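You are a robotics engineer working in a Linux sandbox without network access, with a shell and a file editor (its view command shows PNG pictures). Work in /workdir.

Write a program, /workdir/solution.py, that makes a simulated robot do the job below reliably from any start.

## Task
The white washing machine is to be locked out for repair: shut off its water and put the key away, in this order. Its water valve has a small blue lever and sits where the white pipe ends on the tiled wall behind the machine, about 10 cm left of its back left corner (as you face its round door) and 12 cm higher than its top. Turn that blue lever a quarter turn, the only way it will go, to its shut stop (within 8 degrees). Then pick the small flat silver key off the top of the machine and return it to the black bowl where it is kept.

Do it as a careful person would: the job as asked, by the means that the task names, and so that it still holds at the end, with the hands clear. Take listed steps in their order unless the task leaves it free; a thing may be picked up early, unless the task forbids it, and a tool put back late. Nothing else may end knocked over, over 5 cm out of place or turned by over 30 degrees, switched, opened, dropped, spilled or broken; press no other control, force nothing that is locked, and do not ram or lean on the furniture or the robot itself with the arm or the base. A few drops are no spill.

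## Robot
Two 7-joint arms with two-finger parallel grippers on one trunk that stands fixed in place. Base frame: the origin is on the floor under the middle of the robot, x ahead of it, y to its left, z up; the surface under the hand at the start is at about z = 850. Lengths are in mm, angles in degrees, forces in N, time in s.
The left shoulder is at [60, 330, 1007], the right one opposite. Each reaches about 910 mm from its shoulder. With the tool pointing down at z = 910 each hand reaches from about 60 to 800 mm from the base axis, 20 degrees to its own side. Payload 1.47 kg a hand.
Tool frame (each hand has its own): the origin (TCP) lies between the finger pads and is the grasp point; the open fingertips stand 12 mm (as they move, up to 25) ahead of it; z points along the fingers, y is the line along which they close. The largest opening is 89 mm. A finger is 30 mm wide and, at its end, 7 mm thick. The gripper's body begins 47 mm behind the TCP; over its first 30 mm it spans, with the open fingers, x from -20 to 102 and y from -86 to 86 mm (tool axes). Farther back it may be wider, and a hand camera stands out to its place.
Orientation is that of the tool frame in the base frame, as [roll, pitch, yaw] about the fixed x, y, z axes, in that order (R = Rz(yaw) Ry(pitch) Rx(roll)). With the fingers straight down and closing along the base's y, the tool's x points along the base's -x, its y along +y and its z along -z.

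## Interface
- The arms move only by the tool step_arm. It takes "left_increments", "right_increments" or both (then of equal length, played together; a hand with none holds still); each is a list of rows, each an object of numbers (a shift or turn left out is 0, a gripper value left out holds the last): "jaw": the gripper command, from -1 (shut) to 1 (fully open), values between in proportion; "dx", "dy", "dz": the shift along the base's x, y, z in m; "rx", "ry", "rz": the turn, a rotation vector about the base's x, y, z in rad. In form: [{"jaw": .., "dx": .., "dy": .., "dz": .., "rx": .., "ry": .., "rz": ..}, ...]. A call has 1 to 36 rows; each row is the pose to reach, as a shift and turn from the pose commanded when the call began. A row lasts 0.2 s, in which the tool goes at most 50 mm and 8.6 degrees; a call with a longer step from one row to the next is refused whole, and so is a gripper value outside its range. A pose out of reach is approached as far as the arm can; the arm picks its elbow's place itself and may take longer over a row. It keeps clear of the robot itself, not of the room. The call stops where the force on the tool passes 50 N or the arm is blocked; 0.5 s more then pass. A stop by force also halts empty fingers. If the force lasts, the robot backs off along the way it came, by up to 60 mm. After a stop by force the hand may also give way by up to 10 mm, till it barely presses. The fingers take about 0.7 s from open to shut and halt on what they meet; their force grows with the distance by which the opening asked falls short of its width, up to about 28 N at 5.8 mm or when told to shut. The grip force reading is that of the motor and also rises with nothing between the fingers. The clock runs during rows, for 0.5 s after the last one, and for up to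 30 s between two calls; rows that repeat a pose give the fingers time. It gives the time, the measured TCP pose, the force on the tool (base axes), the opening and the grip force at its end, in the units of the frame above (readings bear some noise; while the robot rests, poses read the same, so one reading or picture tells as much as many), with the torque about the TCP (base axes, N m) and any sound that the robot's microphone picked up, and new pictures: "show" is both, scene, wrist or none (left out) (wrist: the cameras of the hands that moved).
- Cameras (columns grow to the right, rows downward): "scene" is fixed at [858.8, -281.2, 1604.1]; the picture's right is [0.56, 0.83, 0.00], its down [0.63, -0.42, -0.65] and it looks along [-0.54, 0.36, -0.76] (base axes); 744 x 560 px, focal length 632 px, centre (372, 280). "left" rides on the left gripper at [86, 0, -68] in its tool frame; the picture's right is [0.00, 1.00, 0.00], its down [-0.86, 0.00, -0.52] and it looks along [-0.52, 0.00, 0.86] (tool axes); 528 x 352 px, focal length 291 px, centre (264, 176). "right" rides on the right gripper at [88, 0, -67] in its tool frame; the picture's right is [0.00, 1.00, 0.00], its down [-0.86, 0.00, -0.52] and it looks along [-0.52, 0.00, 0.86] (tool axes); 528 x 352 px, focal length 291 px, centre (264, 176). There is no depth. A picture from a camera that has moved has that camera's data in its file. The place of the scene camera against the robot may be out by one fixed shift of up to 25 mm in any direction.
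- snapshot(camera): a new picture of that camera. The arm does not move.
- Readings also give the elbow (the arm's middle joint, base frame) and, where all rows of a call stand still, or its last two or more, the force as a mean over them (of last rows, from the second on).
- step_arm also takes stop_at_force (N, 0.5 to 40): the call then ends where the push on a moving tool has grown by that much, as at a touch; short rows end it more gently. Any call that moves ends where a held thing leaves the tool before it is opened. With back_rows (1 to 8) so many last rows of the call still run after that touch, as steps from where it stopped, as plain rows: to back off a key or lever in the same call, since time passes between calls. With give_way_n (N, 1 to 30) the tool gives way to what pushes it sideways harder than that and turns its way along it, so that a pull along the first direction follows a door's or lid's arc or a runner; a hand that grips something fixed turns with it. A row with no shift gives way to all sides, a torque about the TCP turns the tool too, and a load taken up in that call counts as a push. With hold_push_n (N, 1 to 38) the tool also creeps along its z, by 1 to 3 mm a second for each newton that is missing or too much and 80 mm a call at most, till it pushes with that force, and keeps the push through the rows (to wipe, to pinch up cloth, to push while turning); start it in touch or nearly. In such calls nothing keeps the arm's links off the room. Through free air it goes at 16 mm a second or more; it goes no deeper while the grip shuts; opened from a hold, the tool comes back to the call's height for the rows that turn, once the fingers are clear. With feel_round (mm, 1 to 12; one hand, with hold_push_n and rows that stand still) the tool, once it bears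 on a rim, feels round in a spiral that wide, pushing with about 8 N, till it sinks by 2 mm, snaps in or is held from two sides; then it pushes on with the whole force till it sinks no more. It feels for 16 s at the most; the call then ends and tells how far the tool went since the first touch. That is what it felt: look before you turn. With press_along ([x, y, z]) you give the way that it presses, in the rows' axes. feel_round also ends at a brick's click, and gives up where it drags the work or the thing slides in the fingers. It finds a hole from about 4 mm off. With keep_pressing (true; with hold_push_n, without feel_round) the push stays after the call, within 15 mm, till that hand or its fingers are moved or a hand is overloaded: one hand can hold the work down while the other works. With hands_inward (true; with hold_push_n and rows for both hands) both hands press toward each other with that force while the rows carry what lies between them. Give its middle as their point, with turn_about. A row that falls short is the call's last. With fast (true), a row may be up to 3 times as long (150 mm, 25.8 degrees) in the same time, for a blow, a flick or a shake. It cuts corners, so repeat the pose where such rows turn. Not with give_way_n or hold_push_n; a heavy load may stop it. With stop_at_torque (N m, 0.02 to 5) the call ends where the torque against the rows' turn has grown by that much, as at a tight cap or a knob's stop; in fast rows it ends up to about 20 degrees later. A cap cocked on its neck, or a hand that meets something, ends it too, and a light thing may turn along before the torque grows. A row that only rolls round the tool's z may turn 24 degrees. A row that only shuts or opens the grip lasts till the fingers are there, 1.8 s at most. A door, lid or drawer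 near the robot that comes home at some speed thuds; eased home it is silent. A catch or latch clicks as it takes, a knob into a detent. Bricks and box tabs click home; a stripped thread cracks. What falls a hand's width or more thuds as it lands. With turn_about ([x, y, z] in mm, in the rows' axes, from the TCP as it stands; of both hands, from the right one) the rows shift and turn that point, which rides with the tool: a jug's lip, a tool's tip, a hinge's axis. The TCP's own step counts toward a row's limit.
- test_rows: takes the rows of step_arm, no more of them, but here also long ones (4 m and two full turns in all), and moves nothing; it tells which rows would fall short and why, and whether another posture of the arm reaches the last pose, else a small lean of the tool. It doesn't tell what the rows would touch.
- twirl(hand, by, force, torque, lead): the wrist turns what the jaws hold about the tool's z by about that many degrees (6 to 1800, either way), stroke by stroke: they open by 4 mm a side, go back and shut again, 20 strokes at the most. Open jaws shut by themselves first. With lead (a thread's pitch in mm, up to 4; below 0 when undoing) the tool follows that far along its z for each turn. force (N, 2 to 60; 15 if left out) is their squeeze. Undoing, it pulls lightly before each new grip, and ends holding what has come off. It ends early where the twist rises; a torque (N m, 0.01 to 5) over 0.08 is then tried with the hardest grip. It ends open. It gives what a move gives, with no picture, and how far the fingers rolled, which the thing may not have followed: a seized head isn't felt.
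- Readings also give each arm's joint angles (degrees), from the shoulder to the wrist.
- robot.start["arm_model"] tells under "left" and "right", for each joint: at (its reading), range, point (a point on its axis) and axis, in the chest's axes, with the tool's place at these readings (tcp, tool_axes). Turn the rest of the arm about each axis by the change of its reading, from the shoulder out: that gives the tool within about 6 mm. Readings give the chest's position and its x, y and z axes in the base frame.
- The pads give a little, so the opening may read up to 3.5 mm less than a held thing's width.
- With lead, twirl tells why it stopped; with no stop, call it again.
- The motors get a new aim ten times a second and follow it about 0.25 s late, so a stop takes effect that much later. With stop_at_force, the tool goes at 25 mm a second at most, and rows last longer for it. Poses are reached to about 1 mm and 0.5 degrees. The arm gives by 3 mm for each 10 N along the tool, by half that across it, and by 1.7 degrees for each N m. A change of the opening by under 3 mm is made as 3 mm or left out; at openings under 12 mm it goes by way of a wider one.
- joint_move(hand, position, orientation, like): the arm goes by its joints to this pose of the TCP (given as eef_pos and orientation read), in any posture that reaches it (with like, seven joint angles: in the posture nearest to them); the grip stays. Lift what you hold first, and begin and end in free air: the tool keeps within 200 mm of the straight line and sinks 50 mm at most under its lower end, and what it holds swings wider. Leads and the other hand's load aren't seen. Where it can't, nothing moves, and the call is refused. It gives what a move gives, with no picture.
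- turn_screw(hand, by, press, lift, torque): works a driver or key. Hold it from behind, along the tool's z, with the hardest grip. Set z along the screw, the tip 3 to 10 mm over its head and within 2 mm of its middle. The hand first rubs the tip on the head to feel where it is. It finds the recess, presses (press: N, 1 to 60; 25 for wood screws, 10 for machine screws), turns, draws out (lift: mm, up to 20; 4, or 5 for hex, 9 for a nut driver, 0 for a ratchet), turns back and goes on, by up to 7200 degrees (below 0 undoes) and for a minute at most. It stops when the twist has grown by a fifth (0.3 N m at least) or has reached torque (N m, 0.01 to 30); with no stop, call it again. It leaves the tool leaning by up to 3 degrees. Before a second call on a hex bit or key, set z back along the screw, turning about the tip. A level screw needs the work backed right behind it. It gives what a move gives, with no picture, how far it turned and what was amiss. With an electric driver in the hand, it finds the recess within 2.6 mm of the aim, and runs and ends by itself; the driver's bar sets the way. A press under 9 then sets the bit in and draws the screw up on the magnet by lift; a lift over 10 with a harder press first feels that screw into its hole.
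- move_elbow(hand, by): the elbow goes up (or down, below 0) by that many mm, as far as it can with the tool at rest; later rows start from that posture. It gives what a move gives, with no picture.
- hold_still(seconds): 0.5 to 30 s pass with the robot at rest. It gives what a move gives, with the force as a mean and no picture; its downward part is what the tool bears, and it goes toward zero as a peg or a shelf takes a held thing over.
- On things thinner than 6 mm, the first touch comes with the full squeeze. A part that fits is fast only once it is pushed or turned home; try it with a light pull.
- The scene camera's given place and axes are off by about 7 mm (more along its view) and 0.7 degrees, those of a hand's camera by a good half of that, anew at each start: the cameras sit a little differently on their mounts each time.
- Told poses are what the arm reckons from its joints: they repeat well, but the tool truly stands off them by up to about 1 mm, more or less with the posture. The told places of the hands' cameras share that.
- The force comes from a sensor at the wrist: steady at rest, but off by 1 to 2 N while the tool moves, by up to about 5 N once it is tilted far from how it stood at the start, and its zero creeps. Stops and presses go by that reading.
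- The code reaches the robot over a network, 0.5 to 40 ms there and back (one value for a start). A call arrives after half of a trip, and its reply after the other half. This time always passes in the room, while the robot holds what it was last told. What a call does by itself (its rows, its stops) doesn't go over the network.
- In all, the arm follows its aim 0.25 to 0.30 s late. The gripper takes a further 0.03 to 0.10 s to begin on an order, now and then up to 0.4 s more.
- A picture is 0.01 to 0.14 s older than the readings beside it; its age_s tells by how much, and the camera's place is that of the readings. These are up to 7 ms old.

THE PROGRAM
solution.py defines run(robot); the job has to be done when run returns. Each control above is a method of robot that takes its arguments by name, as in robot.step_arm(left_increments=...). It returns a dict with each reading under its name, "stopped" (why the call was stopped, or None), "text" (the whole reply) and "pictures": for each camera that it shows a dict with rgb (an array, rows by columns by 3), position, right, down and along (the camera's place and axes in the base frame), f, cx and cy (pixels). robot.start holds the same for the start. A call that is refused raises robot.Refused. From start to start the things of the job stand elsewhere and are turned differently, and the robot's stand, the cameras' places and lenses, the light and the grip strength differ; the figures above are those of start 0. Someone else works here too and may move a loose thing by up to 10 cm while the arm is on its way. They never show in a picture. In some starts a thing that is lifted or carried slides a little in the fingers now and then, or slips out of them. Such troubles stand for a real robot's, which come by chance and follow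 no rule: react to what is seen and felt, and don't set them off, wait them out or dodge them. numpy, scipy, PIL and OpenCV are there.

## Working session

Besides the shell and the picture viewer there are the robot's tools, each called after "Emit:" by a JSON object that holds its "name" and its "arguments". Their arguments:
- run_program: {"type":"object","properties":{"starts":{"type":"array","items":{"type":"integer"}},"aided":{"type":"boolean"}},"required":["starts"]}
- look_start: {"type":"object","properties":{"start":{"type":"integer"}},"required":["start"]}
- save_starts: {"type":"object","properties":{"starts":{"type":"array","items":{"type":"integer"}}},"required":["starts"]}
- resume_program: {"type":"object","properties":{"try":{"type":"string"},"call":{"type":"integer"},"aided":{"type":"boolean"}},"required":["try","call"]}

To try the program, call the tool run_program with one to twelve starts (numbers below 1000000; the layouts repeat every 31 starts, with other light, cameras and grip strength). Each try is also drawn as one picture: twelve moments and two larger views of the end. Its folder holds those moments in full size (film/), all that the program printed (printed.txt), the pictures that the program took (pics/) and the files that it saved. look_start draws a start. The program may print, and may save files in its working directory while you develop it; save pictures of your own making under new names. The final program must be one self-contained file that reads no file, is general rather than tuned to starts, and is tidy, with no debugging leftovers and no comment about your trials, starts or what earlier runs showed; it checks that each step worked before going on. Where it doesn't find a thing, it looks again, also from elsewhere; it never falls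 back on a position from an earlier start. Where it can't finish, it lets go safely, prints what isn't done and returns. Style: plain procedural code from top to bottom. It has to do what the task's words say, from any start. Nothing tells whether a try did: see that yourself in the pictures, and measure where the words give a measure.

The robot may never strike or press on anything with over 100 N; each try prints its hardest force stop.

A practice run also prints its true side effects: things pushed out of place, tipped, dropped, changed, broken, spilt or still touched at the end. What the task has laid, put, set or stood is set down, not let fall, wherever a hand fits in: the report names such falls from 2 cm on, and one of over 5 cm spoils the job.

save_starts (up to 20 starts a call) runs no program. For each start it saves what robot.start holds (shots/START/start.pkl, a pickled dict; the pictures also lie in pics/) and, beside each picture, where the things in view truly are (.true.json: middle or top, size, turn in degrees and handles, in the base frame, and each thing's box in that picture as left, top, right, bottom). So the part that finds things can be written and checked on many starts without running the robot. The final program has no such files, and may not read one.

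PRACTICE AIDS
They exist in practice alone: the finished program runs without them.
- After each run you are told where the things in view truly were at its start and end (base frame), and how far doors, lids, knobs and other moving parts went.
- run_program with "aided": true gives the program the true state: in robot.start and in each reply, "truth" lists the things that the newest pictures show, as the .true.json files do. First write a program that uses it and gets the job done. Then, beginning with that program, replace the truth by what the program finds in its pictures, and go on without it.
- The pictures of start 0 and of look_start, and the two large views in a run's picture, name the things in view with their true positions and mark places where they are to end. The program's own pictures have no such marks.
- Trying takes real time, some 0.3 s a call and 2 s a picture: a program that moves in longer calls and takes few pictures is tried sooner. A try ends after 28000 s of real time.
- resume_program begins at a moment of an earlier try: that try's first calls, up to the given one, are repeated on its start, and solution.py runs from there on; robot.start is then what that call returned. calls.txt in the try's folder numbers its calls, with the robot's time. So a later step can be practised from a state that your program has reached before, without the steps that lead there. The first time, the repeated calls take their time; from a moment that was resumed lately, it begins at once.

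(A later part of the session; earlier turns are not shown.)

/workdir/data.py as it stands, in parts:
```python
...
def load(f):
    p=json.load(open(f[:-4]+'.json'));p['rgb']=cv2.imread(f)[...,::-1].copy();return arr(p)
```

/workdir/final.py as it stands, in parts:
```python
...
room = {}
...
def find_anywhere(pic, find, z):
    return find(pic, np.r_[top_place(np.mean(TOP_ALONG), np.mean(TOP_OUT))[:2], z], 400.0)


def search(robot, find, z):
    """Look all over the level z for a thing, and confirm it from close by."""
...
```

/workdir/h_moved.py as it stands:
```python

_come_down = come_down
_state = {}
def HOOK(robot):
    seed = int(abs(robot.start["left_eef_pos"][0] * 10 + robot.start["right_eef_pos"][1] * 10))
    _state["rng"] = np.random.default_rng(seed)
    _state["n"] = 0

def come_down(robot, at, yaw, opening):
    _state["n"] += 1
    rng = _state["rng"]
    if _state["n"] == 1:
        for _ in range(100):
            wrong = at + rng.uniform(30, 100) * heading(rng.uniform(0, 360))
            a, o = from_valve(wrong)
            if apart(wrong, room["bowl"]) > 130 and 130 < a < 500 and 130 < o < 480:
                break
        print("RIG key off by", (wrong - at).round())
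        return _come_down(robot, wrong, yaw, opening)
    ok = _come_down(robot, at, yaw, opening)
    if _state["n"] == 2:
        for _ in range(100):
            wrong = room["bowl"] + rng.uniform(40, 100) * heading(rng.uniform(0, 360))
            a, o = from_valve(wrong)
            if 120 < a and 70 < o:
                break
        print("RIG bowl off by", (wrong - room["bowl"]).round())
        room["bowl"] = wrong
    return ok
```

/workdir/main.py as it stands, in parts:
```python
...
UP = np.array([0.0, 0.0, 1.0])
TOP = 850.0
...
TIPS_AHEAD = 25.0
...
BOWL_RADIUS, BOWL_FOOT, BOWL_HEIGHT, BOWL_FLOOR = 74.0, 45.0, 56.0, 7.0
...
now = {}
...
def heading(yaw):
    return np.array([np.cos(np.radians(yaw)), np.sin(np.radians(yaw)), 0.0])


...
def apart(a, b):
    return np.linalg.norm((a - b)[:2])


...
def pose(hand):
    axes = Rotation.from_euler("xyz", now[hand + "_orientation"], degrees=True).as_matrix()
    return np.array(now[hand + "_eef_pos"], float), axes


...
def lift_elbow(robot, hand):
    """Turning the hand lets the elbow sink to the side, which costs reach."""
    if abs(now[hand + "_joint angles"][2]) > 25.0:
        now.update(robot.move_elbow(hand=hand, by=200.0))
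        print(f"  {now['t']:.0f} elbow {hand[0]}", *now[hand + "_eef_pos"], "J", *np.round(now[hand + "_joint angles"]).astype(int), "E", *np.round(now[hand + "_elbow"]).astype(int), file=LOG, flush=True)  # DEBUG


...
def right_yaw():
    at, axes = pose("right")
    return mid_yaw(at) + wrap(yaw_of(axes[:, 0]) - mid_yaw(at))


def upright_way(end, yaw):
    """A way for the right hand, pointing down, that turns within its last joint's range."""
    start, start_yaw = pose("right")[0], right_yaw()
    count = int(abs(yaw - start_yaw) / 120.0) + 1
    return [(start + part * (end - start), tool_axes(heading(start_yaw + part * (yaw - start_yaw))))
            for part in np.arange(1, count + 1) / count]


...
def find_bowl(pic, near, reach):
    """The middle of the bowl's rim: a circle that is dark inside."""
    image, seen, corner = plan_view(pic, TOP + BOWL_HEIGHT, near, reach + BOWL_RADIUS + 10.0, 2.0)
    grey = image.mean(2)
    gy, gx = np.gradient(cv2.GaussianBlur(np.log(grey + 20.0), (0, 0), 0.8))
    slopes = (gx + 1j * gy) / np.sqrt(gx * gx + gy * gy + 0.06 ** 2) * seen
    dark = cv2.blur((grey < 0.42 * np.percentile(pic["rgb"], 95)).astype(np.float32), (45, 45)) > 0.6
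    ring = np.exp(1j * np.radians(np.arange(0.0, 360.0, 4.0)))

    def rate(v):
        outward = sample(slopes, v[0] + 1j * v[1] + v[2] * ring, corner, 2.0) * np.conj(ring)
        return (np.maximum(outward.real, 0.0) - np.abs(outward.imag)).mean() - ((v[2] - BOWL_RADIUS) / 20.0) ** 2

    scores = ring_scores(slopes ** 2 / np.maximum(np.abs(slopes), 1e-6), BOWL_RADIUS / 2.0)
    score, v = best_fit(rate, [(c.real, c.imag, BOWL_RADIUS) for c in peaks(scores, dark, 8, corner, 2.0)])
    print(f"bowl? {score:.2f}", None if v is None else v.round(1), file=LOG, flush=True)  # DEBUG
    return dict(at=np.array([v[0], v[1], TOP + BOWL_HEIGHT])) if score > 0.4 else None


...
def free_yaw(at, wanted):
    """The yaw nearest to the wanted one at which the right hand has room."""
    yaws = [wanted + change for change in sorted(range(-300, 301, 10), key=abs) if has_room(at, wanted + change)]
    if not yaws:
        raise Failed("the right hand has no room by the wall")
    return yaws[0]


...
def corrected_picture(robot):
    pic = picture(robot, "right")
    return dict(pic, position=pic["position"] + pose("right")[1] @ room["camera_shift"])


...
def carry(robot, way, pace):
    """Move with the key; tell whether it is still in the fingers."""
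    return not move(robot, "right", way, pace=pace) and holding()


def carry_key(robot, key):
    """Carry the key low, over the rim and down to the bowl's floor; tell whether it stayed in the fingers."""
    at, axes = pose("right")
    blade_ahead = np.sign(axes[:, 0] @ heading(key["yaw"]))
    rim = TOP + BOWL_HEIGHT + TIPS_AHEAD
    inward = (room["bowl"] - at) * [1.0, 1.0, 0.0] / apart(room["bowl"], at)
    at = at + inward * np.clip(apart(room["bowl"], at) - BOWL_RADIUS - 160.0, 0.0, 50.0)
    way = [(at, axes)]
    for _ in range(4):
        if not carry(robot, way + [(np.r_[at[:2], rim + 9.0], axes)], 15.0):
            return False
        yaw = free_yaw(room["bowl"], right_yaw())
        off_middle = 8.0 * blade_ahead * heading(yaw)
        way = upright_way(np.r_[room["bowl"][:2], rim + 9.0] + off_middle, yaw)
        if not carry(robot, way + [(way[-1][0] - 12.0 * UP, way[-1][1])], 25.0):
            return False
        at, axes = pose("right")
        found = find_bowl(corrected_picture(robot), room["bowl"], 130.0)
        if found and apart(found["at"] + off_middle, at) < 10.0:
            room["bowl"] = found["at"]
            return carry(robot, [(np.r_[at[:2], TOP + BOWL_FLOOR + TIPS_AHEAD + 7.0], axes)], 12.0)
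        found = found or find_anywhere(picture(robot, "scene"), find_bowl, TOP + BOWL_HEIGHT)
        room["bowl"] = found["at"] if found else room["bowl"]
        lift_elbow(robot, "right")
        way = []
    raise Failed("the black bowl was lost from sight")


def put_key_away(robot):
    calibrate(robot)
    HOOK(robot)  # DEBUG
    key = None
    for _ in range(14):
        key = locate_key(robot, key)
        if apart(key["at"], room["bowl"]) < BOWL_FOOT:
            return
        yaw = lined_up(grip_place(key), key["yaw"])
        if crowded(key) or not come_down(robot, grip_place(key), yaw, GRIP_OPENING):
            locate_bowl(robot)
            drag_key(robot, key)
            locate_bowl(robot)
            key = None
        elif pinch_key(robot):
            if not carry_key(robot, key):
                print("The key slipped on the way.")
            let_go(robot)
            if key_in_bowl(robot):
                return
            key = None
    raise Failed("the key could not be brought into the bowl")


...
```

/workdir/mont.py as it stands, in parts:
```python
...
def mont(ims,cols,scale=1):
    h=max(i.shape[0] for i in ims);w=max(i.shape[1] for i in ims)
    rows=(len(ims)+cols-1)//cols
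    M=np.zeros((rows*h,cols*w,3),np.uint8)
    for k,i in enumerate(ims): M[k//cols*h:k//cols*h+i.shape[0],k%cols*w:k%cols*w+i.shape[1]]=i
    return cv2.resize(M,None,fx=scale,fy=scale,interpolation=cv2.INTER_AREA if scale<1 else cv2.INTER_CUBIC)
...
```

```bash
cd /workdir; tail -42 runs/027_start3/log.txt | cut -c1-170; ls runs/027_start3/pics | tail -24; cat mont.py | head -30
```

```text
  165 r 338.8 -197.2 874.7 F 0.3 -0.2 0.8 w 12.8 0.1 y99 J 47 -26 -22 156 -12 49 -64 E 17 -403 1292 
  166 r 339.0 -197.1 874.7 F -1.6 0.1 8.4 w 12.8 0.0 y99 J 47 -26 -22 156 -12 49 -64 E 17 -403 1292 
  168 r 340.1 -196.6 874.9 F 0.6 -1.6 8.4 w 11.2 0.0 y99 J 46 -26 -22 156 -12 48 -64 E 17 -403 1292 
  170 r 340.1 -196.3 875.1 F 0.5 -0.4 0.9 w 13.2 0.3 y99 J 46 -26 -21 156 -12 48 -64 E 17 -403 1292 
  171 r 339.9 -196.3 875.0 F 0.6 0.5 7.1 w 12.8 0.1 y99 J 46 -25 -22 156 -12 48 -64 E 18 -402 1293 
  172 r 337.7 -196.7 874.5 F -3.4 -0.5 9.0 w 8.0 4.6 y99 J 46 -26 -21 156 -12 49 -64 E 16 -404 1292 
  173 r 337.6 -196.8 874.7 F 0.7 -0.2 0.8 w 12.8 0.1 y99 J 46 -26 -21 156 -12 49 -64 E 16 -404 1292 
  174 r 337.8 -196.8 874.7 F -3.5 1.6 9.2 w 13.2 0.9 y99 J 46 -26 -21 156 -12 49 -64 E 16 -403 1292 
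  176 r 338.0 -196.8 874.5 F -1.8 -0.2 8.8 w 8.0 15.0 y99 J 46 -26 -21 156 -12 48 -64 E 16 -403 1292 
  177 r 337.8 -196.9 874.7 F 0.1 -0.4 0.9 w 13.2 0.1 y99 J 46 -26 -21 156 -12 49 -64 E 16 -403 1292 
  178 r 338.2 -196.8 874.7 F -3.2 -1.1 11.4 w 13.6 0.3 y99 J 46 -26 -21 156 -12 49 -64 E 17 -403 1292 
  179 r 338.4 -196.8 874.6 F -2.6 -0.9 10.7 w 8.0 4.6 y99 J 46 -26 -21 156 -12 48 -64 E 17 -403 1292 
  181 r 338.3 -196.9 874.8 F 0.1 -0.2 0.8 w 12.8 0.1 y99 J 46 -26 -21 156 -12 49 -64 E 17 -403 1292 
  182 r 338.7 -196.8 874.8 F -3.0 -0.9 11.0 w 12.8 0.6 y99 J 46 -26 -21 156 -12 49 -64 E 17 -403 1292 
  183 r 339.3 -196.7 874.7 F -1.7 -0.5 10.5 w 8.0 5.2 y99 J 46 -26 -21 156 -12 48 -64 E 17 -402 1293 
  184 r 339.2 -196.7 874.9 F 0.4 -0.2 0.8 w 12.8 0.1 y99 J 46 -25 -21 156 -12 49 -64 E 17 -402 1293 
  185 r 339.4 -196.7 874.9 F -1.3 -2.4 10.5 w 12.8 0.0 y99 J 46 -25 -21 156 -12 48 -64 E 17 -402 1293 
  187 r 338.5 -196.9 874.6 F -3.0 -0.2 10.2 w 8.0 4.7 y99 J 46 -26 -21 156 -12 48 -64 E 16 -403 1292 
  189 r 338.5 -197.0 874.8 F 0.8 -0.1 0.6 w 12.8 0.1 y99 J 46 -26 -21 156 -12 49 -64 E 16 -403 1292 
  190 r 338.9 -197.0 874.8 F -2.7 -0.8 10.9 w 13.2 1.2 y99 J 46 -26 -21 156 -12 48 -64 E 17 -402 1292 
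  191 r 338.1 -196.8 874.7 F -3.2 -2.2 11.3 w 8.0 3.4 y99 J 46 -26 -21 156 -12 48 -64 E 16 -403 1292 
  192 r 337.7 -197.9 886.0 F 0.5 -0.2 -0.1 w 8.0 3.6 y99 J 46 -27 -20 156 -12 51 -64 E 10 -408 1290 
  194 r 374.3 -163.6 940.4 F 0.4 -0.2 0.1 w 8.0 3.8 y99 J 48 -22 -19 142 -8 59 -64 E 32 -388 1298 
  197 r 555.6 0.3 930.7 F 0.2 -1.0 3.8 w 8.0 4.1 y99 J 49 27 -19 88 9 66 -71 E 190 -207 1245 
bowl? 0.33 [565.7  53.8  72.4]
bowl? 0.07 [ 245.4 -121.8   74. ]
  198 r 555.7 0.4 937.0 F 0.5 0.0 0.1 w 8.0 3.5 y99 J 49 27 -19 87 9 67 -71 E 190 -208 1246 
  199 r 555.7 -0.3 930.5 F 1.2 -0.5 3.5 w 8.0 3.6 y99 J 49 27 -19 88 9 66 -71 E 190 -208 1245 
bowl? 0.31 [565.1  55.5  72.2]
bowl? 0.09 [587.2  55.8  74.4]
  200 r 555.0 -0.3 937.0 F 0.6 -0.1 0.0 w 8.0 3.4 y99 J 48 27 -19 88 9 67 -71 E 189 -209 1246 
  201 r 555.3 0.4 930.6 F 0.7 0.2 2.4 w 8.0 4.1 y99 J 48 27 -18 88 9 66 -71 E 190 -208 1245 
bowl? 0.34 [564.4  54.2  71.8]
bowl? 0.07 [589.6  58.2  74.1]
  202 r 554.9 -0.4 937.5 F 0.6 -0.2 0.0 w 8.0 3.6 y99 J 48 27 -18 88 9 67 -71 E 189 -210 1247 
  202 r 555.8 0.4 930.3 F 0.2 -0.7 3.2 w 8.0 3.9 y99 J 48 27 -18 89 9 66 -71 E 190 -209 1246 
bowl? 0.32 [563.7  57.3  72.4]
bowl? 0.08 [587.4  56.4  74.5]
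  204 r 556.0 0.6 930.6 F 0.4 0.6 1.5 w 8.0 3.6 y99 J 48 27 -18 88 9 66 -71 E 191 -209 1246 stopped in row 3 (right hand): the force
  205 r 556.2 0.2 931.0 F 0.9 -1.0 1.3 w 15.6 0.1 y99 J 48 27 -18 88 9 66 -71 E 191 -209 1246 
  206 r 555.6 0.2 948.8 F 0.7 -0.1 0.0 w 15.6 0.0 y99 J 48 26 -18 87 9 68 -70 E 188 -212 1248 
  208 r 339.6 -230.2 1156.9 F 0.5 0.0 0.1 w 15.6 0.0 y99 J 47 -34 -17 114 -10 98 -68 E -12 -429 1278 
033_scene.json
033_scene.png
035_right.json
035_right.png
039_right.json
039_right.png
125_right.json
125_right.png
171_right.json
171_right.png
172_scene.json
172_scene.png
175_right.json
175_right.png
176_scene.json
176_scene.png
179_right.json
179_right.png
180_scene.json
180_scene.png
183_right.json
183_right.png
184_scene.json
184_scene.png
import cv2,numpy as np,sys
def mont(ims,cols,scale=1):
    h=max(i.shape[0] for i in ims);w=max(i.shape[1] for i in ims)
    rows=(len(ims)+cols-1)//cols
    M=np.zeros((rows*h,cols*w,3),np.uint8)
    for k,i in enumerate(ims): M[k//cols*h:k//cols*h+i.shape[0],k%cols*w:k%cols*w+i.shape[1]]=i
    return cv2.resize(M,None,fx=scale,fy=scale,interpolation=cv2.INTER_AREA if scale<1 else cv2.INTER_CUBIC)
if __name__=='__main__':
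    for n,r in enumerate([range(0,12),range(12,24),range(24,36)]):
        ims=[]
        for i in r:
            im=cv2.imread(f'shots/{i}/pics/000_scene.png');cv2.putText(im,str(i),(10,40),0,1.3,(0,255,255),3);ims.append(im)
        cv2.imwrite(f'pics/m{n}.png',mont(ims,4,0.62))
```

```bash
cd /workdir; python -c "
from mont import mont; import cv2
d='runs/027_start3/pics/'
cv2.imwrite('pics/t.png',mont([cv2.imread(d+n) for n in ('171_right.png','172_scene.png')],2))"; for s in 1 6 10 14 17 21 27; do echo == $s; tail -22 runs/027_start$s/log.txt | grep -B2 -A1 'bowl?' | cut -c1-75 | head -12; done
```

```text
== 1
  125 r 339.7 -185.4 940.5 F -0.2 -0.3 -0.1 w 8.0 3.5 y-6 J 57 -34 -27 149 
  128 r 581.1 -98.5 930.1 F -1.2 -0.7 3.7 w 8.0 3.5 y-6 J 54 25 -36 95 16 6
bowl? 0.38 [608.8 -20.2  74.3]
bowl? 0.63 [634.7 -17.   74.4]
  129 elbow r 581.4 -97.8 930.5 J 43 23 -23 95 10 64 23 E 188 -237 1259
  130 r 579.7 -99.4 937.0 F -0.7 -0.1 -0.1 w 8.0 3.7 y-6 J 43 22 -23 95 10 
  132 r 643.2 -17.5 928.9 F -0.4 -0.1 0.0 w 8.0 3.4 y-6 J 39 44 -19 63 13 7
bowl? 0.63 [612.9 -21.9  72.3]
  132 r 642.8 -18.1 939.1 F -0.2 0.0 -0.6 w 8.0 3.2 y-6 J 39 43 -19 61 13 7
  133 r 620.6 -21.9 929.0 F -0.6 0.0 -0.1 w 8.0 3.5 y-6 J 42 37 -20 73 12 7
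bowl? 0.74 [611.8 -23.6  73. ]
  135 r 620.5 -22.2 888.2 F -0.5 0.2 -0.1 w 8.0 3.5 y-6 J 42 39 -19 77 13 6
== 6
  102 r 347.7 -180.2 940.2 F -0.1 0.2 -0.5 w 8.1 3.0 y80 J 46 -29 -18 147 -
  105 r 490.3 10.4 928.3 F 0.5 -0.1 0.7 w 8.1 3.5 y80 J 50 18 -14 102 5 62 
bowl? 0.32 [540.4  26.5  72.3]
bowl? 0.60 [556.   25.1  74.4]
  106 r 489.7 9.7 938.9 F -0.1 0.0 -0.3 w 8.1 3.6 y80 J 50 17 -13 101 4 63 
  107 r 556.6 33.7 928.8 F -0.2 0.0 -0.1 w 8.1 2.8 y89 J 47 31 -14 82 8 68 
bowl? 0.62 [541.3  25.4  72.4]
  108 r 556.3 33.4 938.7 F -0.5 -0.4 -0.7 w 8.1 3.3 y90 J 46 30 -14 81 8 70
  109 r 541.2 34.1 929.5 F -0.1 -0.1 -0.2 w 8.1 2.6 y89 J 48 28 -14 86 7 67
bowl? 0.66 [537.6  26.7  71.3]
  110 r 541.5 34.3 888.4 F -0.2 0.0 0.0 w 8.1 3.4 y90 J 47 30 -13 89 8 61 -
--
== 10
  141 r 399.5 -62.2 939.5 F 0.0 0.2 -0.5 w 7.9 1.5 y105 J 69 -6 -30 128 -4 
  142 r 471.0 -35.1 930.6 F 0.2 -0.2 2.8 w 7.9 2.0 y105 J 65 10 -31 112 7 5
bowl? 0.35 [529.3  21.9  71.8]
bowl? 0.67 [536.3   6.9  72.7]
  143 elbow r 470.9 -35.2 930.5 J 65 10 -31 112 7 59 -75 E 125 -255 1287
  144 r 470.6 -35.0 937.4 F 0.1 0.1 -0.5 w 7.9 1.6 y105 J 65 10 -31 111 6 6
  145 r 534.0 14.4 928.6 F 0.0 0.6 0.1 w 7.9 2.2 y105 J 60 27 -30 91 15 66 
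bowl? 0.67 [530.8  21.6  69.5]
  147 elbow r 533.9 14.7 928.7 J 47 25 -13 91 6 65 -73 E 184 -215 1252
  147 r 534.6 13.6 939.4 F 0.1 0.2 0.0 w 7.9 1.4 y105 J 47 24 -13 90 6 66 -
  148 r 527.9 29.9 928.5 F -0.1 0.2 -0.2 w 7.9 2.2 y105 J 48 26 -12 90 6 65
bowl? 0.62 [530.   23.8  69.3]
== 14
  114 r 425.7 -132.6 940.1 F 0.1 0.0 -0.5 w 8.0 1.1 y-20 J 52 -9 -22 131 -4
  117 r 568.2 -8.6 928.1 F -0.8 0.3 1.5 w 8.0 0.9 y-20 J 48 29 -19 86 10 67
bowl? 0.50 [522.3   7.3  71. ]
  117 r 568.2 -10.0 939.2 F -0.1 0.0 0.0 w 8.0 1.1 y-20 J 48 28 -20 86 9 68
  118 r 529.4 5.8 929.3 F 0.2 0.0 -0.1 w 8.0 1.4 y-20 J 53 24 -21 94 10 65 
bowl? 0.43 [519.    9.6  72.3]
  120 r 530.2 4.9 888.3 F 0.3 0.0 -0.1 w 8.0 1.2 y-20 J 53 26 -20 97 10 59 
--
  124 r 529.7 4.6 949.6 F 0.1 -0.1 -0.3 w 16.0 0.0 y-20 J 52 23 -21 92 8 68
  125 r 518.5 10.1 1005.9 F -0.1 -0.3 -0.3 w 21.9 0.1 y-20 J 53 20 -20 86 7
bowl? 0.70 [521.7   7.2  71.2]
  126 r 522.4 7.7 1006.1 F -0.1 0.0 0.2 w 21.9 0.1 y-20 J 53 20 -20 86 7 75
== 17
  155 r 442.7 -85.7 940.0 F 0.0 -0.4 -0.1 w 8.1 2.7 y99 J 42 -2 -9 123 0 58
  157 r 617.8 39.6 931.0 F -1.2 0.2 3.5 w 8.1 2.7 y99 J 37 44 -6 59 5 76 -6
bowl? 0.48 [610.2 -19.4  71.8]
  158 r 617.3 38.9 937.4 F 0.0 0.0 0.0 w 8.1 2.5 y99 J 37 44 -6 58 4 78 -67
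  160 r 611.5 -28.2 927.8 F -0.2 -0.3 0.2 w 8.1 3.0 y99 J 36 34 -10 77 6 70
bowl? 0.73 [608.8 -22.8  70.5]
  161 r 611.1 -27.7 888.5 F 0.2 0.0 0.5 w 8.1 2.4 y99 J 35 36 -9 81 6 64 -7
--
  166 r 611.0 -27.7 949.7 F -0.1 -0.1 -0.2 w 15.9 0.0 y99 J 35 33 -9 74 5 7
  167 r 609.5 -22.4 1006.6 F -0.4 -0.1 0.3 w 22.0 0.1 y99 J 34 33 -8 65 4 8
bowl? 0.83 [611.3 -24.2  72.2]
  168 r 610.8 -24.2 1005.3 F -0.1 0.0 0.2 w 22.0 0.0 y99 J 34 34 -8 65 4 82
== 21
  129 r 327.2 -208.1 939.4 F 0.0 0.2 0.0 w 8.1 2.1 y-30 J 22 -34 2 152 1 62
  132 r 560.8 -1.5 929.8 F -0.3 0.4 3.1 w 8.1 2.6 y-31 J 27 27 8 88 -4 66 6
bowl? 0.45 [607.  -25.3  72.7]
  133 r 559.9 -1.9 938.0 F 0.0 0.3 0.0 w 8.1 3.4 y-31 J 27 26 8 87 -4 67 66
  134 r 600.8 -21.9 928.5 F 0.0 0.4 0.0 w 8.1 3.1 y-31 J 24 32 7 80 -4 69 6
bowl? 0.67 [609.5 -21.7  73.4]
  136 r 600.4 -21.8 888.4 F 0.1 0.6 0.1 w 8.1 2.7 y-31 J 24 34 7 84 -4 63 6
--
  141 r 600.1 -21.0 949.7 F 0.1 0.3 -0.2 w 16.0 0.1 y-31 J 25 31 7 77 -3 72
  142 r 609.3 -22.1 1005.6 F 0.2 0.4 -0.2 w 22.0 0.1 y-31 J 25 33 7 65 -4 8
bowl? 0.84 [611.2 -22.1  73.8]
  143 r 611.8 -22.1 1005.9 F -0.1 0.4 0.1 w 22.0 0.1 y-31 J 25 34 7 64 -4 8
== 27
  151 r 478.4 -63.7 939.5 F 0.2 0.1 0.0 w 8.0 1.7 y-45 J 55 7 -23 114 3 60 
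  153 r 518.7 -22.5 928.8 F 0.0 0.0 0.3 w 8.0 1.5 y-45 J 53 18 -22 101 8 62
bowl? 0.36 [610.8 -23.1  72. ]
bowl? 0.86 [600.5 -10.1  74.7]
  153 r 518.2 -22.8 939.5 F -0.1 0.1 0.0 w 8.0 1.8 y-45 J 53 18 -22 100 7 6
  155 r 606.1 -16.2 928.0 F -0.2 -0.1 -0.1 w 8.0 1.3 y-45 J 44 35 -20 76 12
bowl? 0.73 [612.8 -24.6  69.8]
  156 r 606.6 -15.8 939.5 F -0.1 -0.1 -0.2 w 8.0 1.9 y-45 J 44 35 -20 75 12
  157 r 618.8 -30.9 928.6 F 0.1 0.1 0.0 w 8.0 1.4 y-45 J 42 36 -20 76 12 71
bowl? 0.64 [613.7 -25.   70.5]
  158 r 618.1 -30.8 888.8 F -0.1 0.0 0.3 w 8.0 1.7 y-45 J 44 38 -22 80 15 6
--
```

View /workdir/pics/t.png

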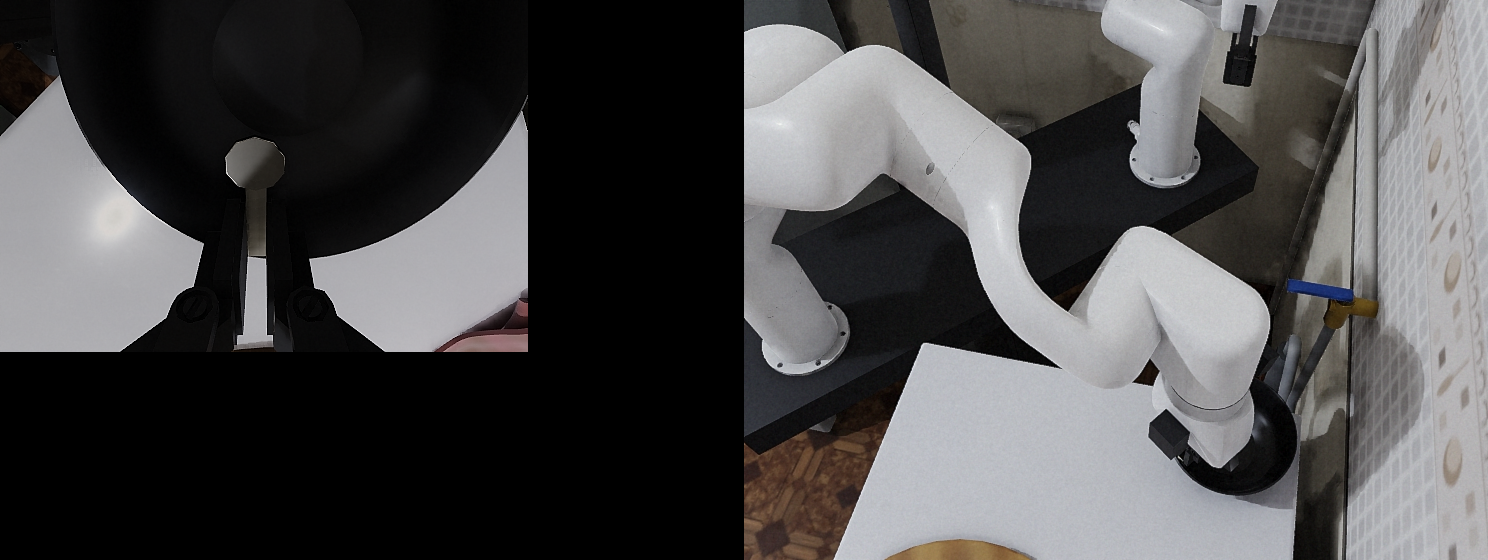

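```bash
cd /workdir; cat > bs.py <<'E'
import glob,re,numpy as np
T=[];F=[];LOW=[]
for d in sorted(glob.glob('runs/02[0-9]_start*')):
    try: c=[l for l in open(d+'/printed.txt') if l.startswith('calib')][-1]
    except Exception: continue
    b=np.array(list(map(float,re.findall(r'-?\d+\.?\d*',c)))[:2]); z=None
    for l in open(d+'/log.txt'):
        m=re.match(r' +(\d+) r (\S+) (\S+) (\S+) F',l)
        if m: z=float(m.group(4))
        if l.startswith('bowl?'):
            v=list(map(float,re.findall(r'-?\d+\.?\d*',l)))
            if len(v)<4: continue
            e=np.hypot(v[1]-b[0],v[2]-b[1])
            (T if e<40 else F).append((v[0],d[5:]))
            if e<40 and z<945: LOW.append((v[0],d[5:]))
print(len(T),sorted(T)[:16]); print(len(F),sorted(F)[::-1][:10]); print(len(LOW),sorted(LOW)[:30])
E
python bs.py; cat tk5.py | head -50; cat data.py
```

```text
362 [(0.07, '027_start3'), (0.08, '027_start3'), (0.09, '027_start3'), (0.31, '027_start3'), (0.32, '027_start3'), (0.32, '027_start6'), (0.33, '027_start3'), (0.34, '027_start3'), (0.35, '027_start10'), (0.36, '027_start27'), (0.38, '027_start1'), (0.43, '027_start14'), (0.45, '027_start21'), (0.48, '027_start17'), (0.5, '027_start14'), (0.53, '022_start29')]
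43 [(0.84, '024_start29'), (0.84, '024_start23'), (0.84, '024_start12'), (0.84, '024_start12'), (0.84, '024_start12'), (0.84, '022_start23'), (0.84, '022_start12'), (0.84, '021_start23'), (0.84, '021_start15'), (0.84, '021_start15')]
57 [(0.07, '027_start3'), (0.08, '027_start3'), (0.09, '027_start3'), (0.31, '027_start3'), (0.32, '027_start3'), (0.32, '027_start6'), (0.33, '027_start3'), (0.34, '027_start3'), (0.35, '027_start10'), (0.36, '027_start27'), (0.38, '027_start1'), (0.43, '027_start14'), (0.45, '027_start21'), (0.48, '027_start17'), (0.5, '027_start14'), (0.59, '025_start49'), (0.6, '025_start57'), (0.6, '027_start6'), (0.61, '020_start29'), (0.62, '027_start10'), (0.62, '027_start6'), (0.63, '027_start1'), (0.63, '027_start1'), (0.64, '025_start53'), (0.64, '026_start72'), (0.64, '027_start27'), (0.65, '020_start26'), (0.65, '026_start66'), (0.66, '025_start47'), (0.66, '026_start67')]
import sys,io,re,glob,itertools,numpy as np,data,main as M
from multiprocessing import Pool
al=np.array([.7071,-.7071,0]); out=np.array([-.7071,-.7071,0])
def items():
    for name,p,T in itertools.chain(data.shots(('scene','right')),data.views()):
        if 'door key' in T and 'washer water lever' in T or name[0]=='v' and 'door key' in T:
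            pv=T['washer water lever']['pivot'] if 'washer water lever' in T else [520,251,970]
            yield name,p,np.array(T['door key']['centre']),T['door key']['yaw'],np.array(pv,float)
    for d in sorted(glob.glob('runs/02[12]_start*')):
        if d.endswith('021_start15'): continue
        m=re.search(r'SET \d+ \d+ key \[(.*?)\] (\S+)',open(d+'/printed.txt').read())
        c=np.array(m.group(1).split(),float); yaw=float(m.group(2))
        fs=sorted(glob.glob(d+'/pics/*.png')); sc=[i for i,f in enumerate(fs) if 'scene' in f]
        first=[i for i in sc if i+1 in sc and i>5][0]
        for f in fs[first+1:first+15]: yield d[6:8]+'_'+d[14:]+'/'+f[-13:-8],data.load(f),c,yaw,np.array([520,251,970.])
def one(a):
    name,p,c,yaw,pv=a; r=[]
    M.room['valve']=dict(pivot=pv,along=al,out=out)
    for mf in MF:
        M.MAXF=mf; M.LOG=io.StringIO()
        M.find_anywhere(p,M.find_key,round(c[2]-1))
        m=re.search(r'key\? (\S+) \[(.*)\]',M.LOG.getvalue())
        if not m: r.append((0,False,None)); continue
        v=np.array(m.group(2).split(),float)
        r.append((float(m.group(1)),np.linalg.norm(v[:2]-c[:2])<38 and abs(M.wrap(v[2]-yaw))<15,v))
    return name,r
MF=[int(x) for x in sys.argv[1:]]
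np.set_printoptions(suppress=True)
R=Pool(4).map(one,list(items()))
for k,mf in enumerate(MF):
    g=[(r[k][0],n) for n,r in R if r[k][1]]; b=[(r[k][0],n) for n,r in R if not r[k][1]]
    print(mf,len(R),'found',sum(s>.41 for s,n in g),'bad:',*['%s %.2f'%(n,s) for s,n in sorted(b)[::-1][:10]])
    print('   near bowl:',*['%s %.2f'%(n,s) for s,n in g if '_' in n])
import pickle,json,glob,numpy as np,cv2
def arr(p): return {k:(np.array(v,float) if k in('position','right','down','along') else v) for k,v in p.items()}
def shots(cams=('scene','left','right'),n=40):
    for i in range(n):
        s=pickle.load(open(f'shots/{i}/start.pkl','rb'));T={}
        for c in ('scene','left','right'):
            for t in json.load(open(f'shots/{i}/pics/000_{c}.true.json'))['things']: T.setdefault(t['name'],t)
        for c in cams: yield f'{i}{c[0]}',arr(s['pictures'][c]),T
def views():
    for s in (0,1,19,21):
        for i in range(9):
            p,r,t=pickle.load(open(f'runs/005_start{s}/a{i}.pkl','rb'))
            yield f'v{s}/{i}',arr(p),{x['name']:x for x in t}
def load(f):
    p=json.load(open(f[:-4]+'.json'));p['rgb']=cv2.imread(f)[...,::-1].copy();return arr(p)
```

```bash
cd /workdir; cat > bf.py <<'E'
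import glob,re,io,numpy as np,data,main as M
from multiprocessing import Pool
al=np.array([.7071,-.7071,0]); out=np.array([-.7071,-.7071,0])
P=M.peaks
def one(a):
    f,b,pv=a; p=data.load(f); M.room['valve']=dict(pivot=pv,along=al,out=out); M.LOG=io.StringIO()
    def pk(s,al_,c,co,st):
        r=P(s,al_,100,co,st); return r[np.abs(r-(b[0]+1j*b[1]))>60][:c]
    M.peaks=pk
    M.find_anywhere(p,M.find_bowl,906.)
    v=list(map(float,re.findall(r'-?\d+\.?\d*',M.LOG.getvalue())))
    if len(v)<4 or np.hypot(v[1]-b[0],v[2]-b[1])<40: return 0,f
    return v[0],f
I=[]
for d in sorted(glob.glob('runs/02[567]_start*')):
    t=open(d+'/printed.txt').read()
    b=np.array(re.search(r'calib \[(.*?)\]',t).group(1).split()[:2],float); pv=np.array(re.search(r'lever \d \[(.*?)\]',t).group(1).split()[:3],float)
    I+=[(f,b,pv) for f in glob.glob(d+'/pics/*.png') if 'left' not in f]
R=Pool(4).map(one,I); print(len(R)); print(*[(s,f[5:]) for s,f in sorted(R)[::-1][:12]],sep='\n')
E
OMP_NUM_THREADS=1 python bf.py
```

```text
476
(0.39, '026_start71/pics/033_scene.png')
(0.36, '027_start21/pics/021_scene.png')
(0.3, '025_start42/pics/000_scene.png')
(0.27, '025_start53/pics/024_right.png')
(0.26, '026_start65/pics/000_scene.png')
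(0.25, '027_start17/pics/000_right.png')
(0.25, '027_start1/pics/032_right.png')
(0.25, '026_start65/pics/021_scene.png')
(0.25, '026_start63/pics/033_right.png')
(0.24, '025_start43/pics/031_right.png')
(0.22, '027_start27/pics/037_right.png')
(0.22, '027_start10/pics/000_right.png')
```

```bash
cd /workdir; cp main.py main_v4.py
python - <<'E'
s=open('main.py').read()
a=s.index("def carry_key(robot, key):"); b=s.index("def put_key_away(robot):")
s=s[:a]+'''def carry_key(robot, key):
    """Carry the key low, over the rim and down into the bowl; tell whether it stayed in the fingers.

    If the bowl does not show under the hand, the key goes back to where it lay.
    """
    (start, axes), start_yaw = pose("right"), right_yaw()
    blade_ahead = np.sign(axes[:, 0] @ heading(key["yaw"]))
    over_rim = TOP + BOWL_HEIGHT + TIPS_AHEAD + 9.0
    inward = (room["bowl"] - start) * [1.0, 1.0, 0.0] / apart(room["bowl"], start)
    at = start + inward * np.clip(apart(room["bowl"], start) - BOWL_RADIUS - 160.0, 0.0, 50.0)
    if not carry(robot, [(at, axes), (np.r_[at[:2], over_rim], axes)], 15.0):
        return False
    for _ in range(4):
        yaw = free_yaw(room["bowl"], right_yaw())
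        off_middle = 8.0 * blade_ahead * heading(yaw)
        way = upright_way(np.r_[room["bowl"][:2], over_rim] + off_middle, yaw)
        if not carry(robot, way + [(way[-1][0] - 12.0 * UP, way[-1][1])], 25.0):
            return False
        at, axes = pose("right")
        found = find_bowl(corrected_picture(robot), room["bowl"], 130.0)
        room["bowl"] = found["at"] if found else room["bowl"]
        if found and apart(room["bowl"] + off_middle, at) < 10.0:
            return carry(robot, [(np.r_[at[:2], TOP + BOWL_FLOOR + TIPS_AHEAD + 7.0], axes)], 12.0)
        if not carry(robot, [(np.r_[at[:2], over_rim], axes)], 15.0):
            return False
        if not found:
            break
        lift_elbow(robot, "right")
    print("The bowl is not where it was; the key goes back onto the top for now.")
    return carry(robot, upright_way(np.r_[start[:2], over_rim], start_yaw), 25.0)


'''+s[b:]
old='''    return dict(at=np.array([v[0], v[1], TOP + BOWL_HEIGHT])) if score > 0.4 else None
'''
assert old in s
s=s.replace(old,'''    expected = v is not None and apart(v, near) < 10.0
    return dict(at=np.array([v[0], v[1], TOP + BOWL_HEIGHT])) if score > (0.3 if expected else 0.4) else None
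''')
old='''    """The middle of the bowl's rim: a circle that is dark inside."""'''
assert old in s
s=s.replace(old,'''    """The middle of the bowl's rim: a circle that is dark inside. Right at near, a fainter match will do."""''')
open('main.py','w').write(s)
E
cat main.py h_moved.py > solution.py
```

```text
(no output)
```

Emit:
{"name": "run_program", "arguments": {"starts": [3,1,6,10,14,27,19,29], "aided": true}}

```text
start 3: the program ran to its end; ended at 197 s after 130 calls; force stops 0; side effects: none; picture: runs/028_start3/film.png
truly, at the start (base frame, mm): washer water lever middle [542.0, 229.0, 970.0], turned to 90.0 degrees (shut 0.0, open 90.0); door key middle [333.0, -185.0, 851.0], turned -81.0 degrees; black bowl middle [563.0, 55.0, 878.0], turned 128.0 degrees
truly, at the end (base frame, mm): washer water lever middle [498.0, 229.0, 970.0], turned to 0.0 degrees (shut 0.0, open 90.0); door key middle [566.0, 60.0, 858.0], turned -79.0 degrees; black bowl middle [563.0, 55.0, 878.0], turned 129.0 degrees; washing machine soap drawer middle [363.0, -216.0, 770.0], slid to 0.0 (shut 0.0, open 200.0); washing machine program dial middle [426.0, -408.0, 776.0], turned to 0.0 degrees (shut 0.0, open 315.0); round wooden board middle [624.0, -350.0, 858.0], turned -15.0 degrees
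truly, parts that move: washer water lever turns from 0 (shut) to 90 (open) degrees: 90 at the start, -0 to 90 on the way, 0 at the end; washing machine program dial turns from 0 (shut) to 315 (open) degrees: 0 at the start, 0 to 0 on the way, 0 at the end; washing machine soap drawer slides from 0 (shut) to 200 (open) mm: 0 at the start, 0 to 0 on the way, 0 at the end
lever 3 [518.3 250.1 970.1 -45.4] rms 0.40
The water is shut off: the lever has turned by 88 degrees.
calib [562.6  54.   -7.6   3.9] res 1.8
RIG key off by [-17.  60.   0.]
pinch 0.1 8.4/0.0 1.7 7.2/1.9 -> 0.0 FAIL
RIG bowl off by [ -9. -46.   0.]
pinch 12.9 1.7 4.4 4.5 1.2 11.6/0.1 2.2 -> 1.8
The bowl is not where it was; the key goes back onto the top for now.
pinch 3.2 -> 3.2
The key lies in the bowl.

start 1: the program ran to its end; ended at 173 s after 127 calls; force stops 0; side effects: none; picture: runs/028_start1/film.png
truly, at the start (base frame, mm): washer water lever middle [542.0, 229.0, 970.0], turned to 90.0 degrees (shut 0.0, open 90.0); door key middle [281.0, -206.0, 851.0], turned -7.0 degrees; black bowl middle [612.0, -25.0, 878.0], turned -45.0 degrees; washing machine soap drawer middle [363.0, -216.0, 770.0], slid to 0.0 (shut 0.0, open 200.0); round wooden board middle [624.0, -350.0, 858.0], turned -15.0 degrees
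truly, at the end (base frame, mm): washer water lever middle [498.0, 229.0, 970.0], turned to 0.0 degrees (shut 0.0, open 90.0); door key middle [607.0, -20.0, 858.0], turned -7.0 degrees; black bowl middle [612.0, -24.0, 878.0], turned -44.0 degrees; washing machine soap drawer middle [363.0, -216.0, 770.0], slid to 0.0 (shut 0.0, open 200.0); washing machine program dial middle [426.0, -408.0, 776.0], turned to 0.0 degrees (shut 0.0, open 315.0); round wooden board middle [624.0, -350.0, 858.0], turned -15.0 degrees
truly, parts that move: washer water lever turns from 0 (shut) to 90 (open) degrees: 90 at the start, -0 to 90 on the way, 0 at the end; washing machine soap drawer slides from 0 (shut) to 200 (open) mm: 0 at the start, 0 to 0 on the way, 0 at the end; washing machine program dial turns from 0 (shut) to 315 (open) degrees: 0 at the start, 0 to 0 on the way, 0 at the end
lever 3 [521.3 251.5 969.8 -45.4] rms 0.36
The water is shut off: the lever has turned by 90 degrees.
calib [611.3 -23.4  -2.5  -0.1] res 1.0
RIG key off by [30. 19.  0.]
pinch 7.2/1.4 6.8/1.6 6.8/1.4 6.4/0.3 7.6/1.8 6.4/0.4 0.7 7.6/0.0 5.6/1.3 7.2/1.1 7.6/0.1 6.4/1.7 7.2/1.8 7.6/0.1 7.2/0.1 7.6/0.0 0.0 7.2/1.9 -> 0.1 FAIL
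RIG bowl off by [-39. -73.   0.]
pinch 11.7 3.1 -> 3.2
The key lies in the bowl.

start 6: the program ran to its end; ended at 32 s after 16 calls; force stops 0; side effects: none; picture: runs/028_start6/film.png
truly, at the start (base frame, mm): washer water lever middle [506.0, 194.0, 970.0], turned to 90.0 degrees (shut 0.0, open 90.0); door key middle [346.0, -195.0, 851.0], turned 78.0 degrees; black bowl middle [539.0, 27.0, 878.0], turned -48.0 degrees
truly, at the end (base frame, mm): washer water lever middle [462.0, 194.0, 970.0], turned to 0.0 degrees (shut 0.0, open 90.0); door key middle [346.0, -195.0, 851.0], turned 78.0 degrees; black bowl middle [539.0, 27.0, 878.0], turned -48.0 degrees; washing machine soap drawer middle [328.0, -251.0, 770.0], slid to 0.0 (shut 0.0, open 200.0); round wooden board middle [589.0, -385.0, 858.0], turned -15.0 degrees; washing machine program dial middle [391.0, -444.0, 776.0], turned to 0.0 degrees (shut 0.0, open 315.0)
truly, parts that move: washer water lever turns from 0 (shut) to 90 (open) degrees: 90 at the start, -0 to 90 on the way, 0 at the end; washing machine soap drawer slides from 0 (shut) to 200 (open) mm: 0 at the start, 0 to 0 on the way, 0 at the end; washing machine program dial turns from 0 (shut) to 315 (open) degrees: 0 at the start, 0 to 0 on the way, 0 at the end
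lever 3 [485.2 215.8 972.4 -44.3] rms 0.46
Not done: the water is not shut off and the key is not put away (the left hand did not get to [ 231.  227. 1152.]: stopped in row 14 (left hand): the arm was blocked (forearm on something outside); the commanded pose is now the measured one).

start 10: the program ran to its end; ended at 309 s after 224 calls; force stops 0; side effects: none; picture: runs/028_start10/film.png
truly, at the start (base frame, mm): washer water lever middle [506.0, 194.0, 970.0], turned to 90.0 degrees (shut 0.0, open 90.0); door key middle [402.0, -75.0, 851.0], turned 105.0 degrees; black bowl middle [532.0, 23.0, 878.0], turned 137.0 degrees
truly, at the end (base frame, mm): washer water lever middle [462.0, 194.0, 970.0], turned to -0.0 degrees (shut 0.0, open 90.0); door key middle [535.0, 16.0, 858.0], turned 107.0 degrees; black bowl middle [532.0, 23.0, 878.0], turned 137.0 degrees; round wooden board middle [589.0, -385.0, 858.0], turned -15.0 degrees; washing machine program dial middle [391.0, -443.0, 776.0], turned to 0.0 degrees (shut 0.0, open 315.0)
truly, parts that move: washer water lever turns from 0 (shut) to 90 (open) degrees: 90 at the start, -0 to 90 on the way, -0 at the end; washing machine program dial turns from 0 (shut) to 315 (open) degrees: 0 at the start, 0 to 0 on the way, 0 at the end
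lever 3 [483.7 216.1 970.5 -45.2] rms 0.37
The water is shut off: the lever has turned by 89 degrees.
calib [532.8  20.8  -6.3   0.8] res 1.7
RIG key off by [-41. -87.   0.]
pinch 6.5/1.1 6.8/0.0 7.6/0.0 6.8/0.1 7.6/1.6 6.5/0.0 0.1 0.1 7.2/0.0 0.0 0.0 7.2/0.1 7.2/0.0 7.6/0.0 7.2/0.5 0.0 6.5/0.0 7.6/0.0 6.5/2.6 -> 0.0 FAIL
RIG bowl off by [-60. -67.   0.]
pinch 14.7 7.9 8.9 16.1 13.7 11.2 3.1 -> 2.0
The bowl is not where it was; the key goes back onto the top for now.
pinch 12.4 1.7 12.8 8.4 14.5 1.4 8.7 13.8 8.0 8.5 7.1 15.9 8.2 8.9 7.7 3.2 -> 3.1
The key lies in the bowl.

start 14: the program ran to its end; ended at 123 s after 87 calls; force stops 0; side effects: none; picture: runs/028_start14/film.png
truly, at the start (base frame, mm): washer water lever middle [542.0, 229.0, 970.0], turned to 90.0 degrees (shut 0.0, open 90.0); door key middle [413.0, -131.0, 851.0], turned -20.0 degrees; black bowl middle [518.0, 8.0, 878.0], turned 129.0 degrees
truly, at the end (base frame, mm): washer water lever middle [498.0, 229.0, 970.0], turned to -0.0 degrees (shut 0.0, open 90.0); door key middle [520.0, 10.0, 858.0], turned -20.0 degrees; black bowl middle [519.0, 9.0, 878.0], turned 128.0 degrees; washing machine soap drawer middle [363.0, -216.0, 770.0], slid to 0.0 (shut 0.0, open 200.0)
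truly, parts that move: washer water lever turns from 0 (shut) to 90 (open) degrees: 90 at the start, -0 to 90 on the way, -0 at the end; washing machine program dial turns from 0 (shut) to 315 (open) degrees: 0 at the start, 0 to 0 on the way, 0 at the end; washing machine soap drawer slides from 0 (shut) to 200 (open) mm: 0 at the start, 0 to 0 on the way, 0 at the end
lever 3 [519.9 250.  969.  -45.7] rms 0.36
The water is shut off: the lever has turned by 89 degrees.
calib [520.4   8.8   0.    1. ] res 2.2
RIG key off by [ 80. -31.   0.]
pinch 8.3/1.4 7.1/2.0 -> 0.2 FAIL
RIG bowl off by [ 41. -15.   0.]
pinch 7.7/2.4 -> 0.1 FAIL
pinch 3.9 -> 2.8
The key lies in the bowl.

start 27: the program ran to its end; ended at 345 s after 255 calls; force stops 0; side effects: none; picture: runs/028_start27/film.png
truly, at the start (base frame, mm): washer water lever middle [542.0, 229.0, 970.0], turned to 90.0 degrees (shut 0.0, open 90.0); door key middle [467.0, -57.0, 851.0], turned -45.0 degrees; black bowl middle [612.0, -25.0, 878.0], turned -45.0 degrees; washing machine soap drawer middle [363.0, -216.0, 770.0], slid to 0.0 (shut 0.0, open 200.0)
truly, at the end (base frame, mm): washer water lever middle [498.0, 229.0, 970.0], turned to 0.0 degrees (shut 0.0, open 90.0); door key middle [610.0, -19.0, 858.0], turned -45.0 degrees; black bowl middle [612.0, -24.0, 878.0], turned -45.0 degrees; washing machine soap drawer middle [363.0, -216.0, 770.0], slid to 0.0 (shut 0.0, open 200.0); round wooden board middle [625.0, -350.0, 858.0], turned -15.0 degrees
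truly, parts that move: washer water lever turns from 0 (shut) to 90 (open) degrees: 90 at the start, -0 to 90 on the way, 0 at the end; washing machine soap drawer slides from 0 (shut) to 200 (open) mm: 0 at the start, 0 to 0 on the way, 0 at the end; washing machine program dial turns from 0 (shut) to 315 (open) degrees: 0 at the start, 0 to 0 on the way, 0 at the end
lever 3 [521.4 252.2 971.1 -45.5] rms 0.58
The water is shut off: the lever has turned by 89 degrees.
calib [613.3 -22.9  -1.8   1.4] res 0.7
RIG key off by [-21.  57.   0.]
pinch 7.6/0.1 0.1 7.6/0.1 7.2/0.0 6.8/0.7 7.6/0.1 0.0 7.2/0.0 6.8/0.1 0.1 6.8/0.0 0.0 7.2/0.1 7.6/0.0 8.4/0.5 7.2/0.0 7.2/0.1 6.8/0.1 6.4/1.7 8.4/0.1 FAIL
RIG bowl off by [-100.    5.    0.]
pinch 8.6 1.8 8.1 1.2 0.2 11.1 7.6 5.3 11.2/0.2 6.3 13.9 7.7 7.5 5.9 7.0 7.5 6.3 2.9 -> 2.5
The bowl is not where it was; the key goes back onto the top for now.
pinch 7.8 8.3 7.6 9.0 8.4/0.6 0.7 17.2 14.4 16.8 9.0 7.4 9.1 8.8 7.5 8.1 2.2 -> 1.6
The key lies in the bowl.

start 19: the program ran to its end; ended at 251 s after 179 calls; force stops 0; side effects: none; picture: runs/028_start19/film.png
truly, at the start (base frame, mm): washer water lever middle [542.0, 229.0, 970.0], turned to 90.0 degrees (shut 0.0, open 90.0); door key middle [535.0, 75.0, 851.0], turned -128.0 degrees; black bowl middle [612.0, -25.0, 878.0], turned -45.0 degrees; washing machine soap drawer middle [363.0, -216.0, 770.0], slid to 0.0 (shut 0.0, open 200.0)
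truly, at the end (base frame, mm): washer water lever middle [498.0, 229.0, 970.0], turned to -0.0 degrees (shut 0.0, open 90.0); door key middle [616.0, -19.0, 858.0], turned -126.0 degrees; black bowl middle [612.0, -24.0, 878.0], turned -44.0 degrees; washing machine program dial middle [426.0, -408.0, 776.0], turned to 0.0 degrees (shut 0.0, open 315.0); round wooden board middle [624.0, -350.0, 858.0], turned -15.0 degrees
truly, parts that move: washer water lever turns from 0 (shut) to 90 (open) degrees: 90 at the start, -0 to 90 on the way, -0 at the end; washing machine soap drawer slides from 0 (shut) to 200 (open) mm: 0 at the start, 0 to 0 on the way, 0 at the end; washing machine program dial turns from 0 (shut) to 315 (open) degrees: 0 at the start, 0 to 0 on the way, 0 at the end
lever 3 [519.9 249.7 975.4 -45.3] rms 0.48
The water is shut off: the lever has turned by 88 degrees.
calib [609.7 -23.7   5.6   2. ] res 0.2
RIG key off by [-59. -75.   0.]
pinch 6.4/0.1 7.5/0.1 0.1 7.2/0.1 7.5/0.1 0.0 6.7/1.3 7.2/1.3 6.7/0.0 6.7/1.6 6.7/1.4 7.2/1.8 7.2/0.0 7.2/0.0 7.2/1.5 7.2/0.1 7.2/0.1 6.1/1.6 7.2/2.2 -> 0.1 FAIL
RIG bowl off by [-62.  -5.   0.]
pinch 8.7 8.4 5.8 7.2 1.1 3.5 -> 4.0
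The bowl is not where it was; the key goes back onto the top for now.
pinch 1.8 8.4/0.2 3.1 -> 2.9
The key lies in the bowl.

start 29: the program ran to its end; ended at 161 s after 120 calls; force stops 0; side effects: none; picture: runs/028_start29/film.png
truly, at the start (base frame, mm): washer water lever middle [542.0, 229.0, 970.0], turned to 90.0 degrees (shut 0.0, open 90.0); door key middle [401.0, -197.0, 851.0], turned 141.0 degrees; black bowl middle [476.0, -29.0, 878.0], turned 56.0 degrees
truly, at the end (base frame, mm): washer water lever middle [498.0, 229.0, 970.0], turned to 0.0 degrees (shut 0.0, open 90.0); door key middle [482.0, -31.0, 858.0], turned 142.0 degrees; black bowl middle [476.0, -28.0, 878.0], turned 56.0 degrees; washing machine soap drawer middle [363.0, -216.0, 770.0], slid to 0.0 (shut 0.0, open 200.0)
truly, parts that move: washer water lever turns from 0 (shut) to 90 (open) degrees: 90 at the start, -0 to 90 on the way, 0 at the end; washing machine soap drawer slides from 0 (shut) to 200 (open) mm: 0 at the start, 0 to 0 on the way, 0 at the end; washing machine program dial turns from 0 (shut) to 315 (open) degrees: 0 at the start, 0 to 0 on the way, 0 at the end
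lever 3 [520.5 249.5 973.7 -45.5] rms 0.48
The water is shut off: the lever has turned by 90 degrees.
calib [477.7 -28.4   4.6  -4. ] res 1.5
RIG key off by [-9. 56.  0.]
pinch 6.4/1.2 6.4/0.0 8.4/1.4 8.4/0.0 7.2/1.4 7.2/0.1 7.5/0.0 8.4/0.4 6.7/0.0 1.6 8.4/0.0 7.5/0.1 4.3/1.3 6.1/1.7 6.7/1.3 7.2/0.1 7.5/2.2 -> 0.1 FAIL
RIG bowl off by [ 21. -71.   0.]
pinch 11.8 2.0 -> 2.2
The key lies in the bowl.
```

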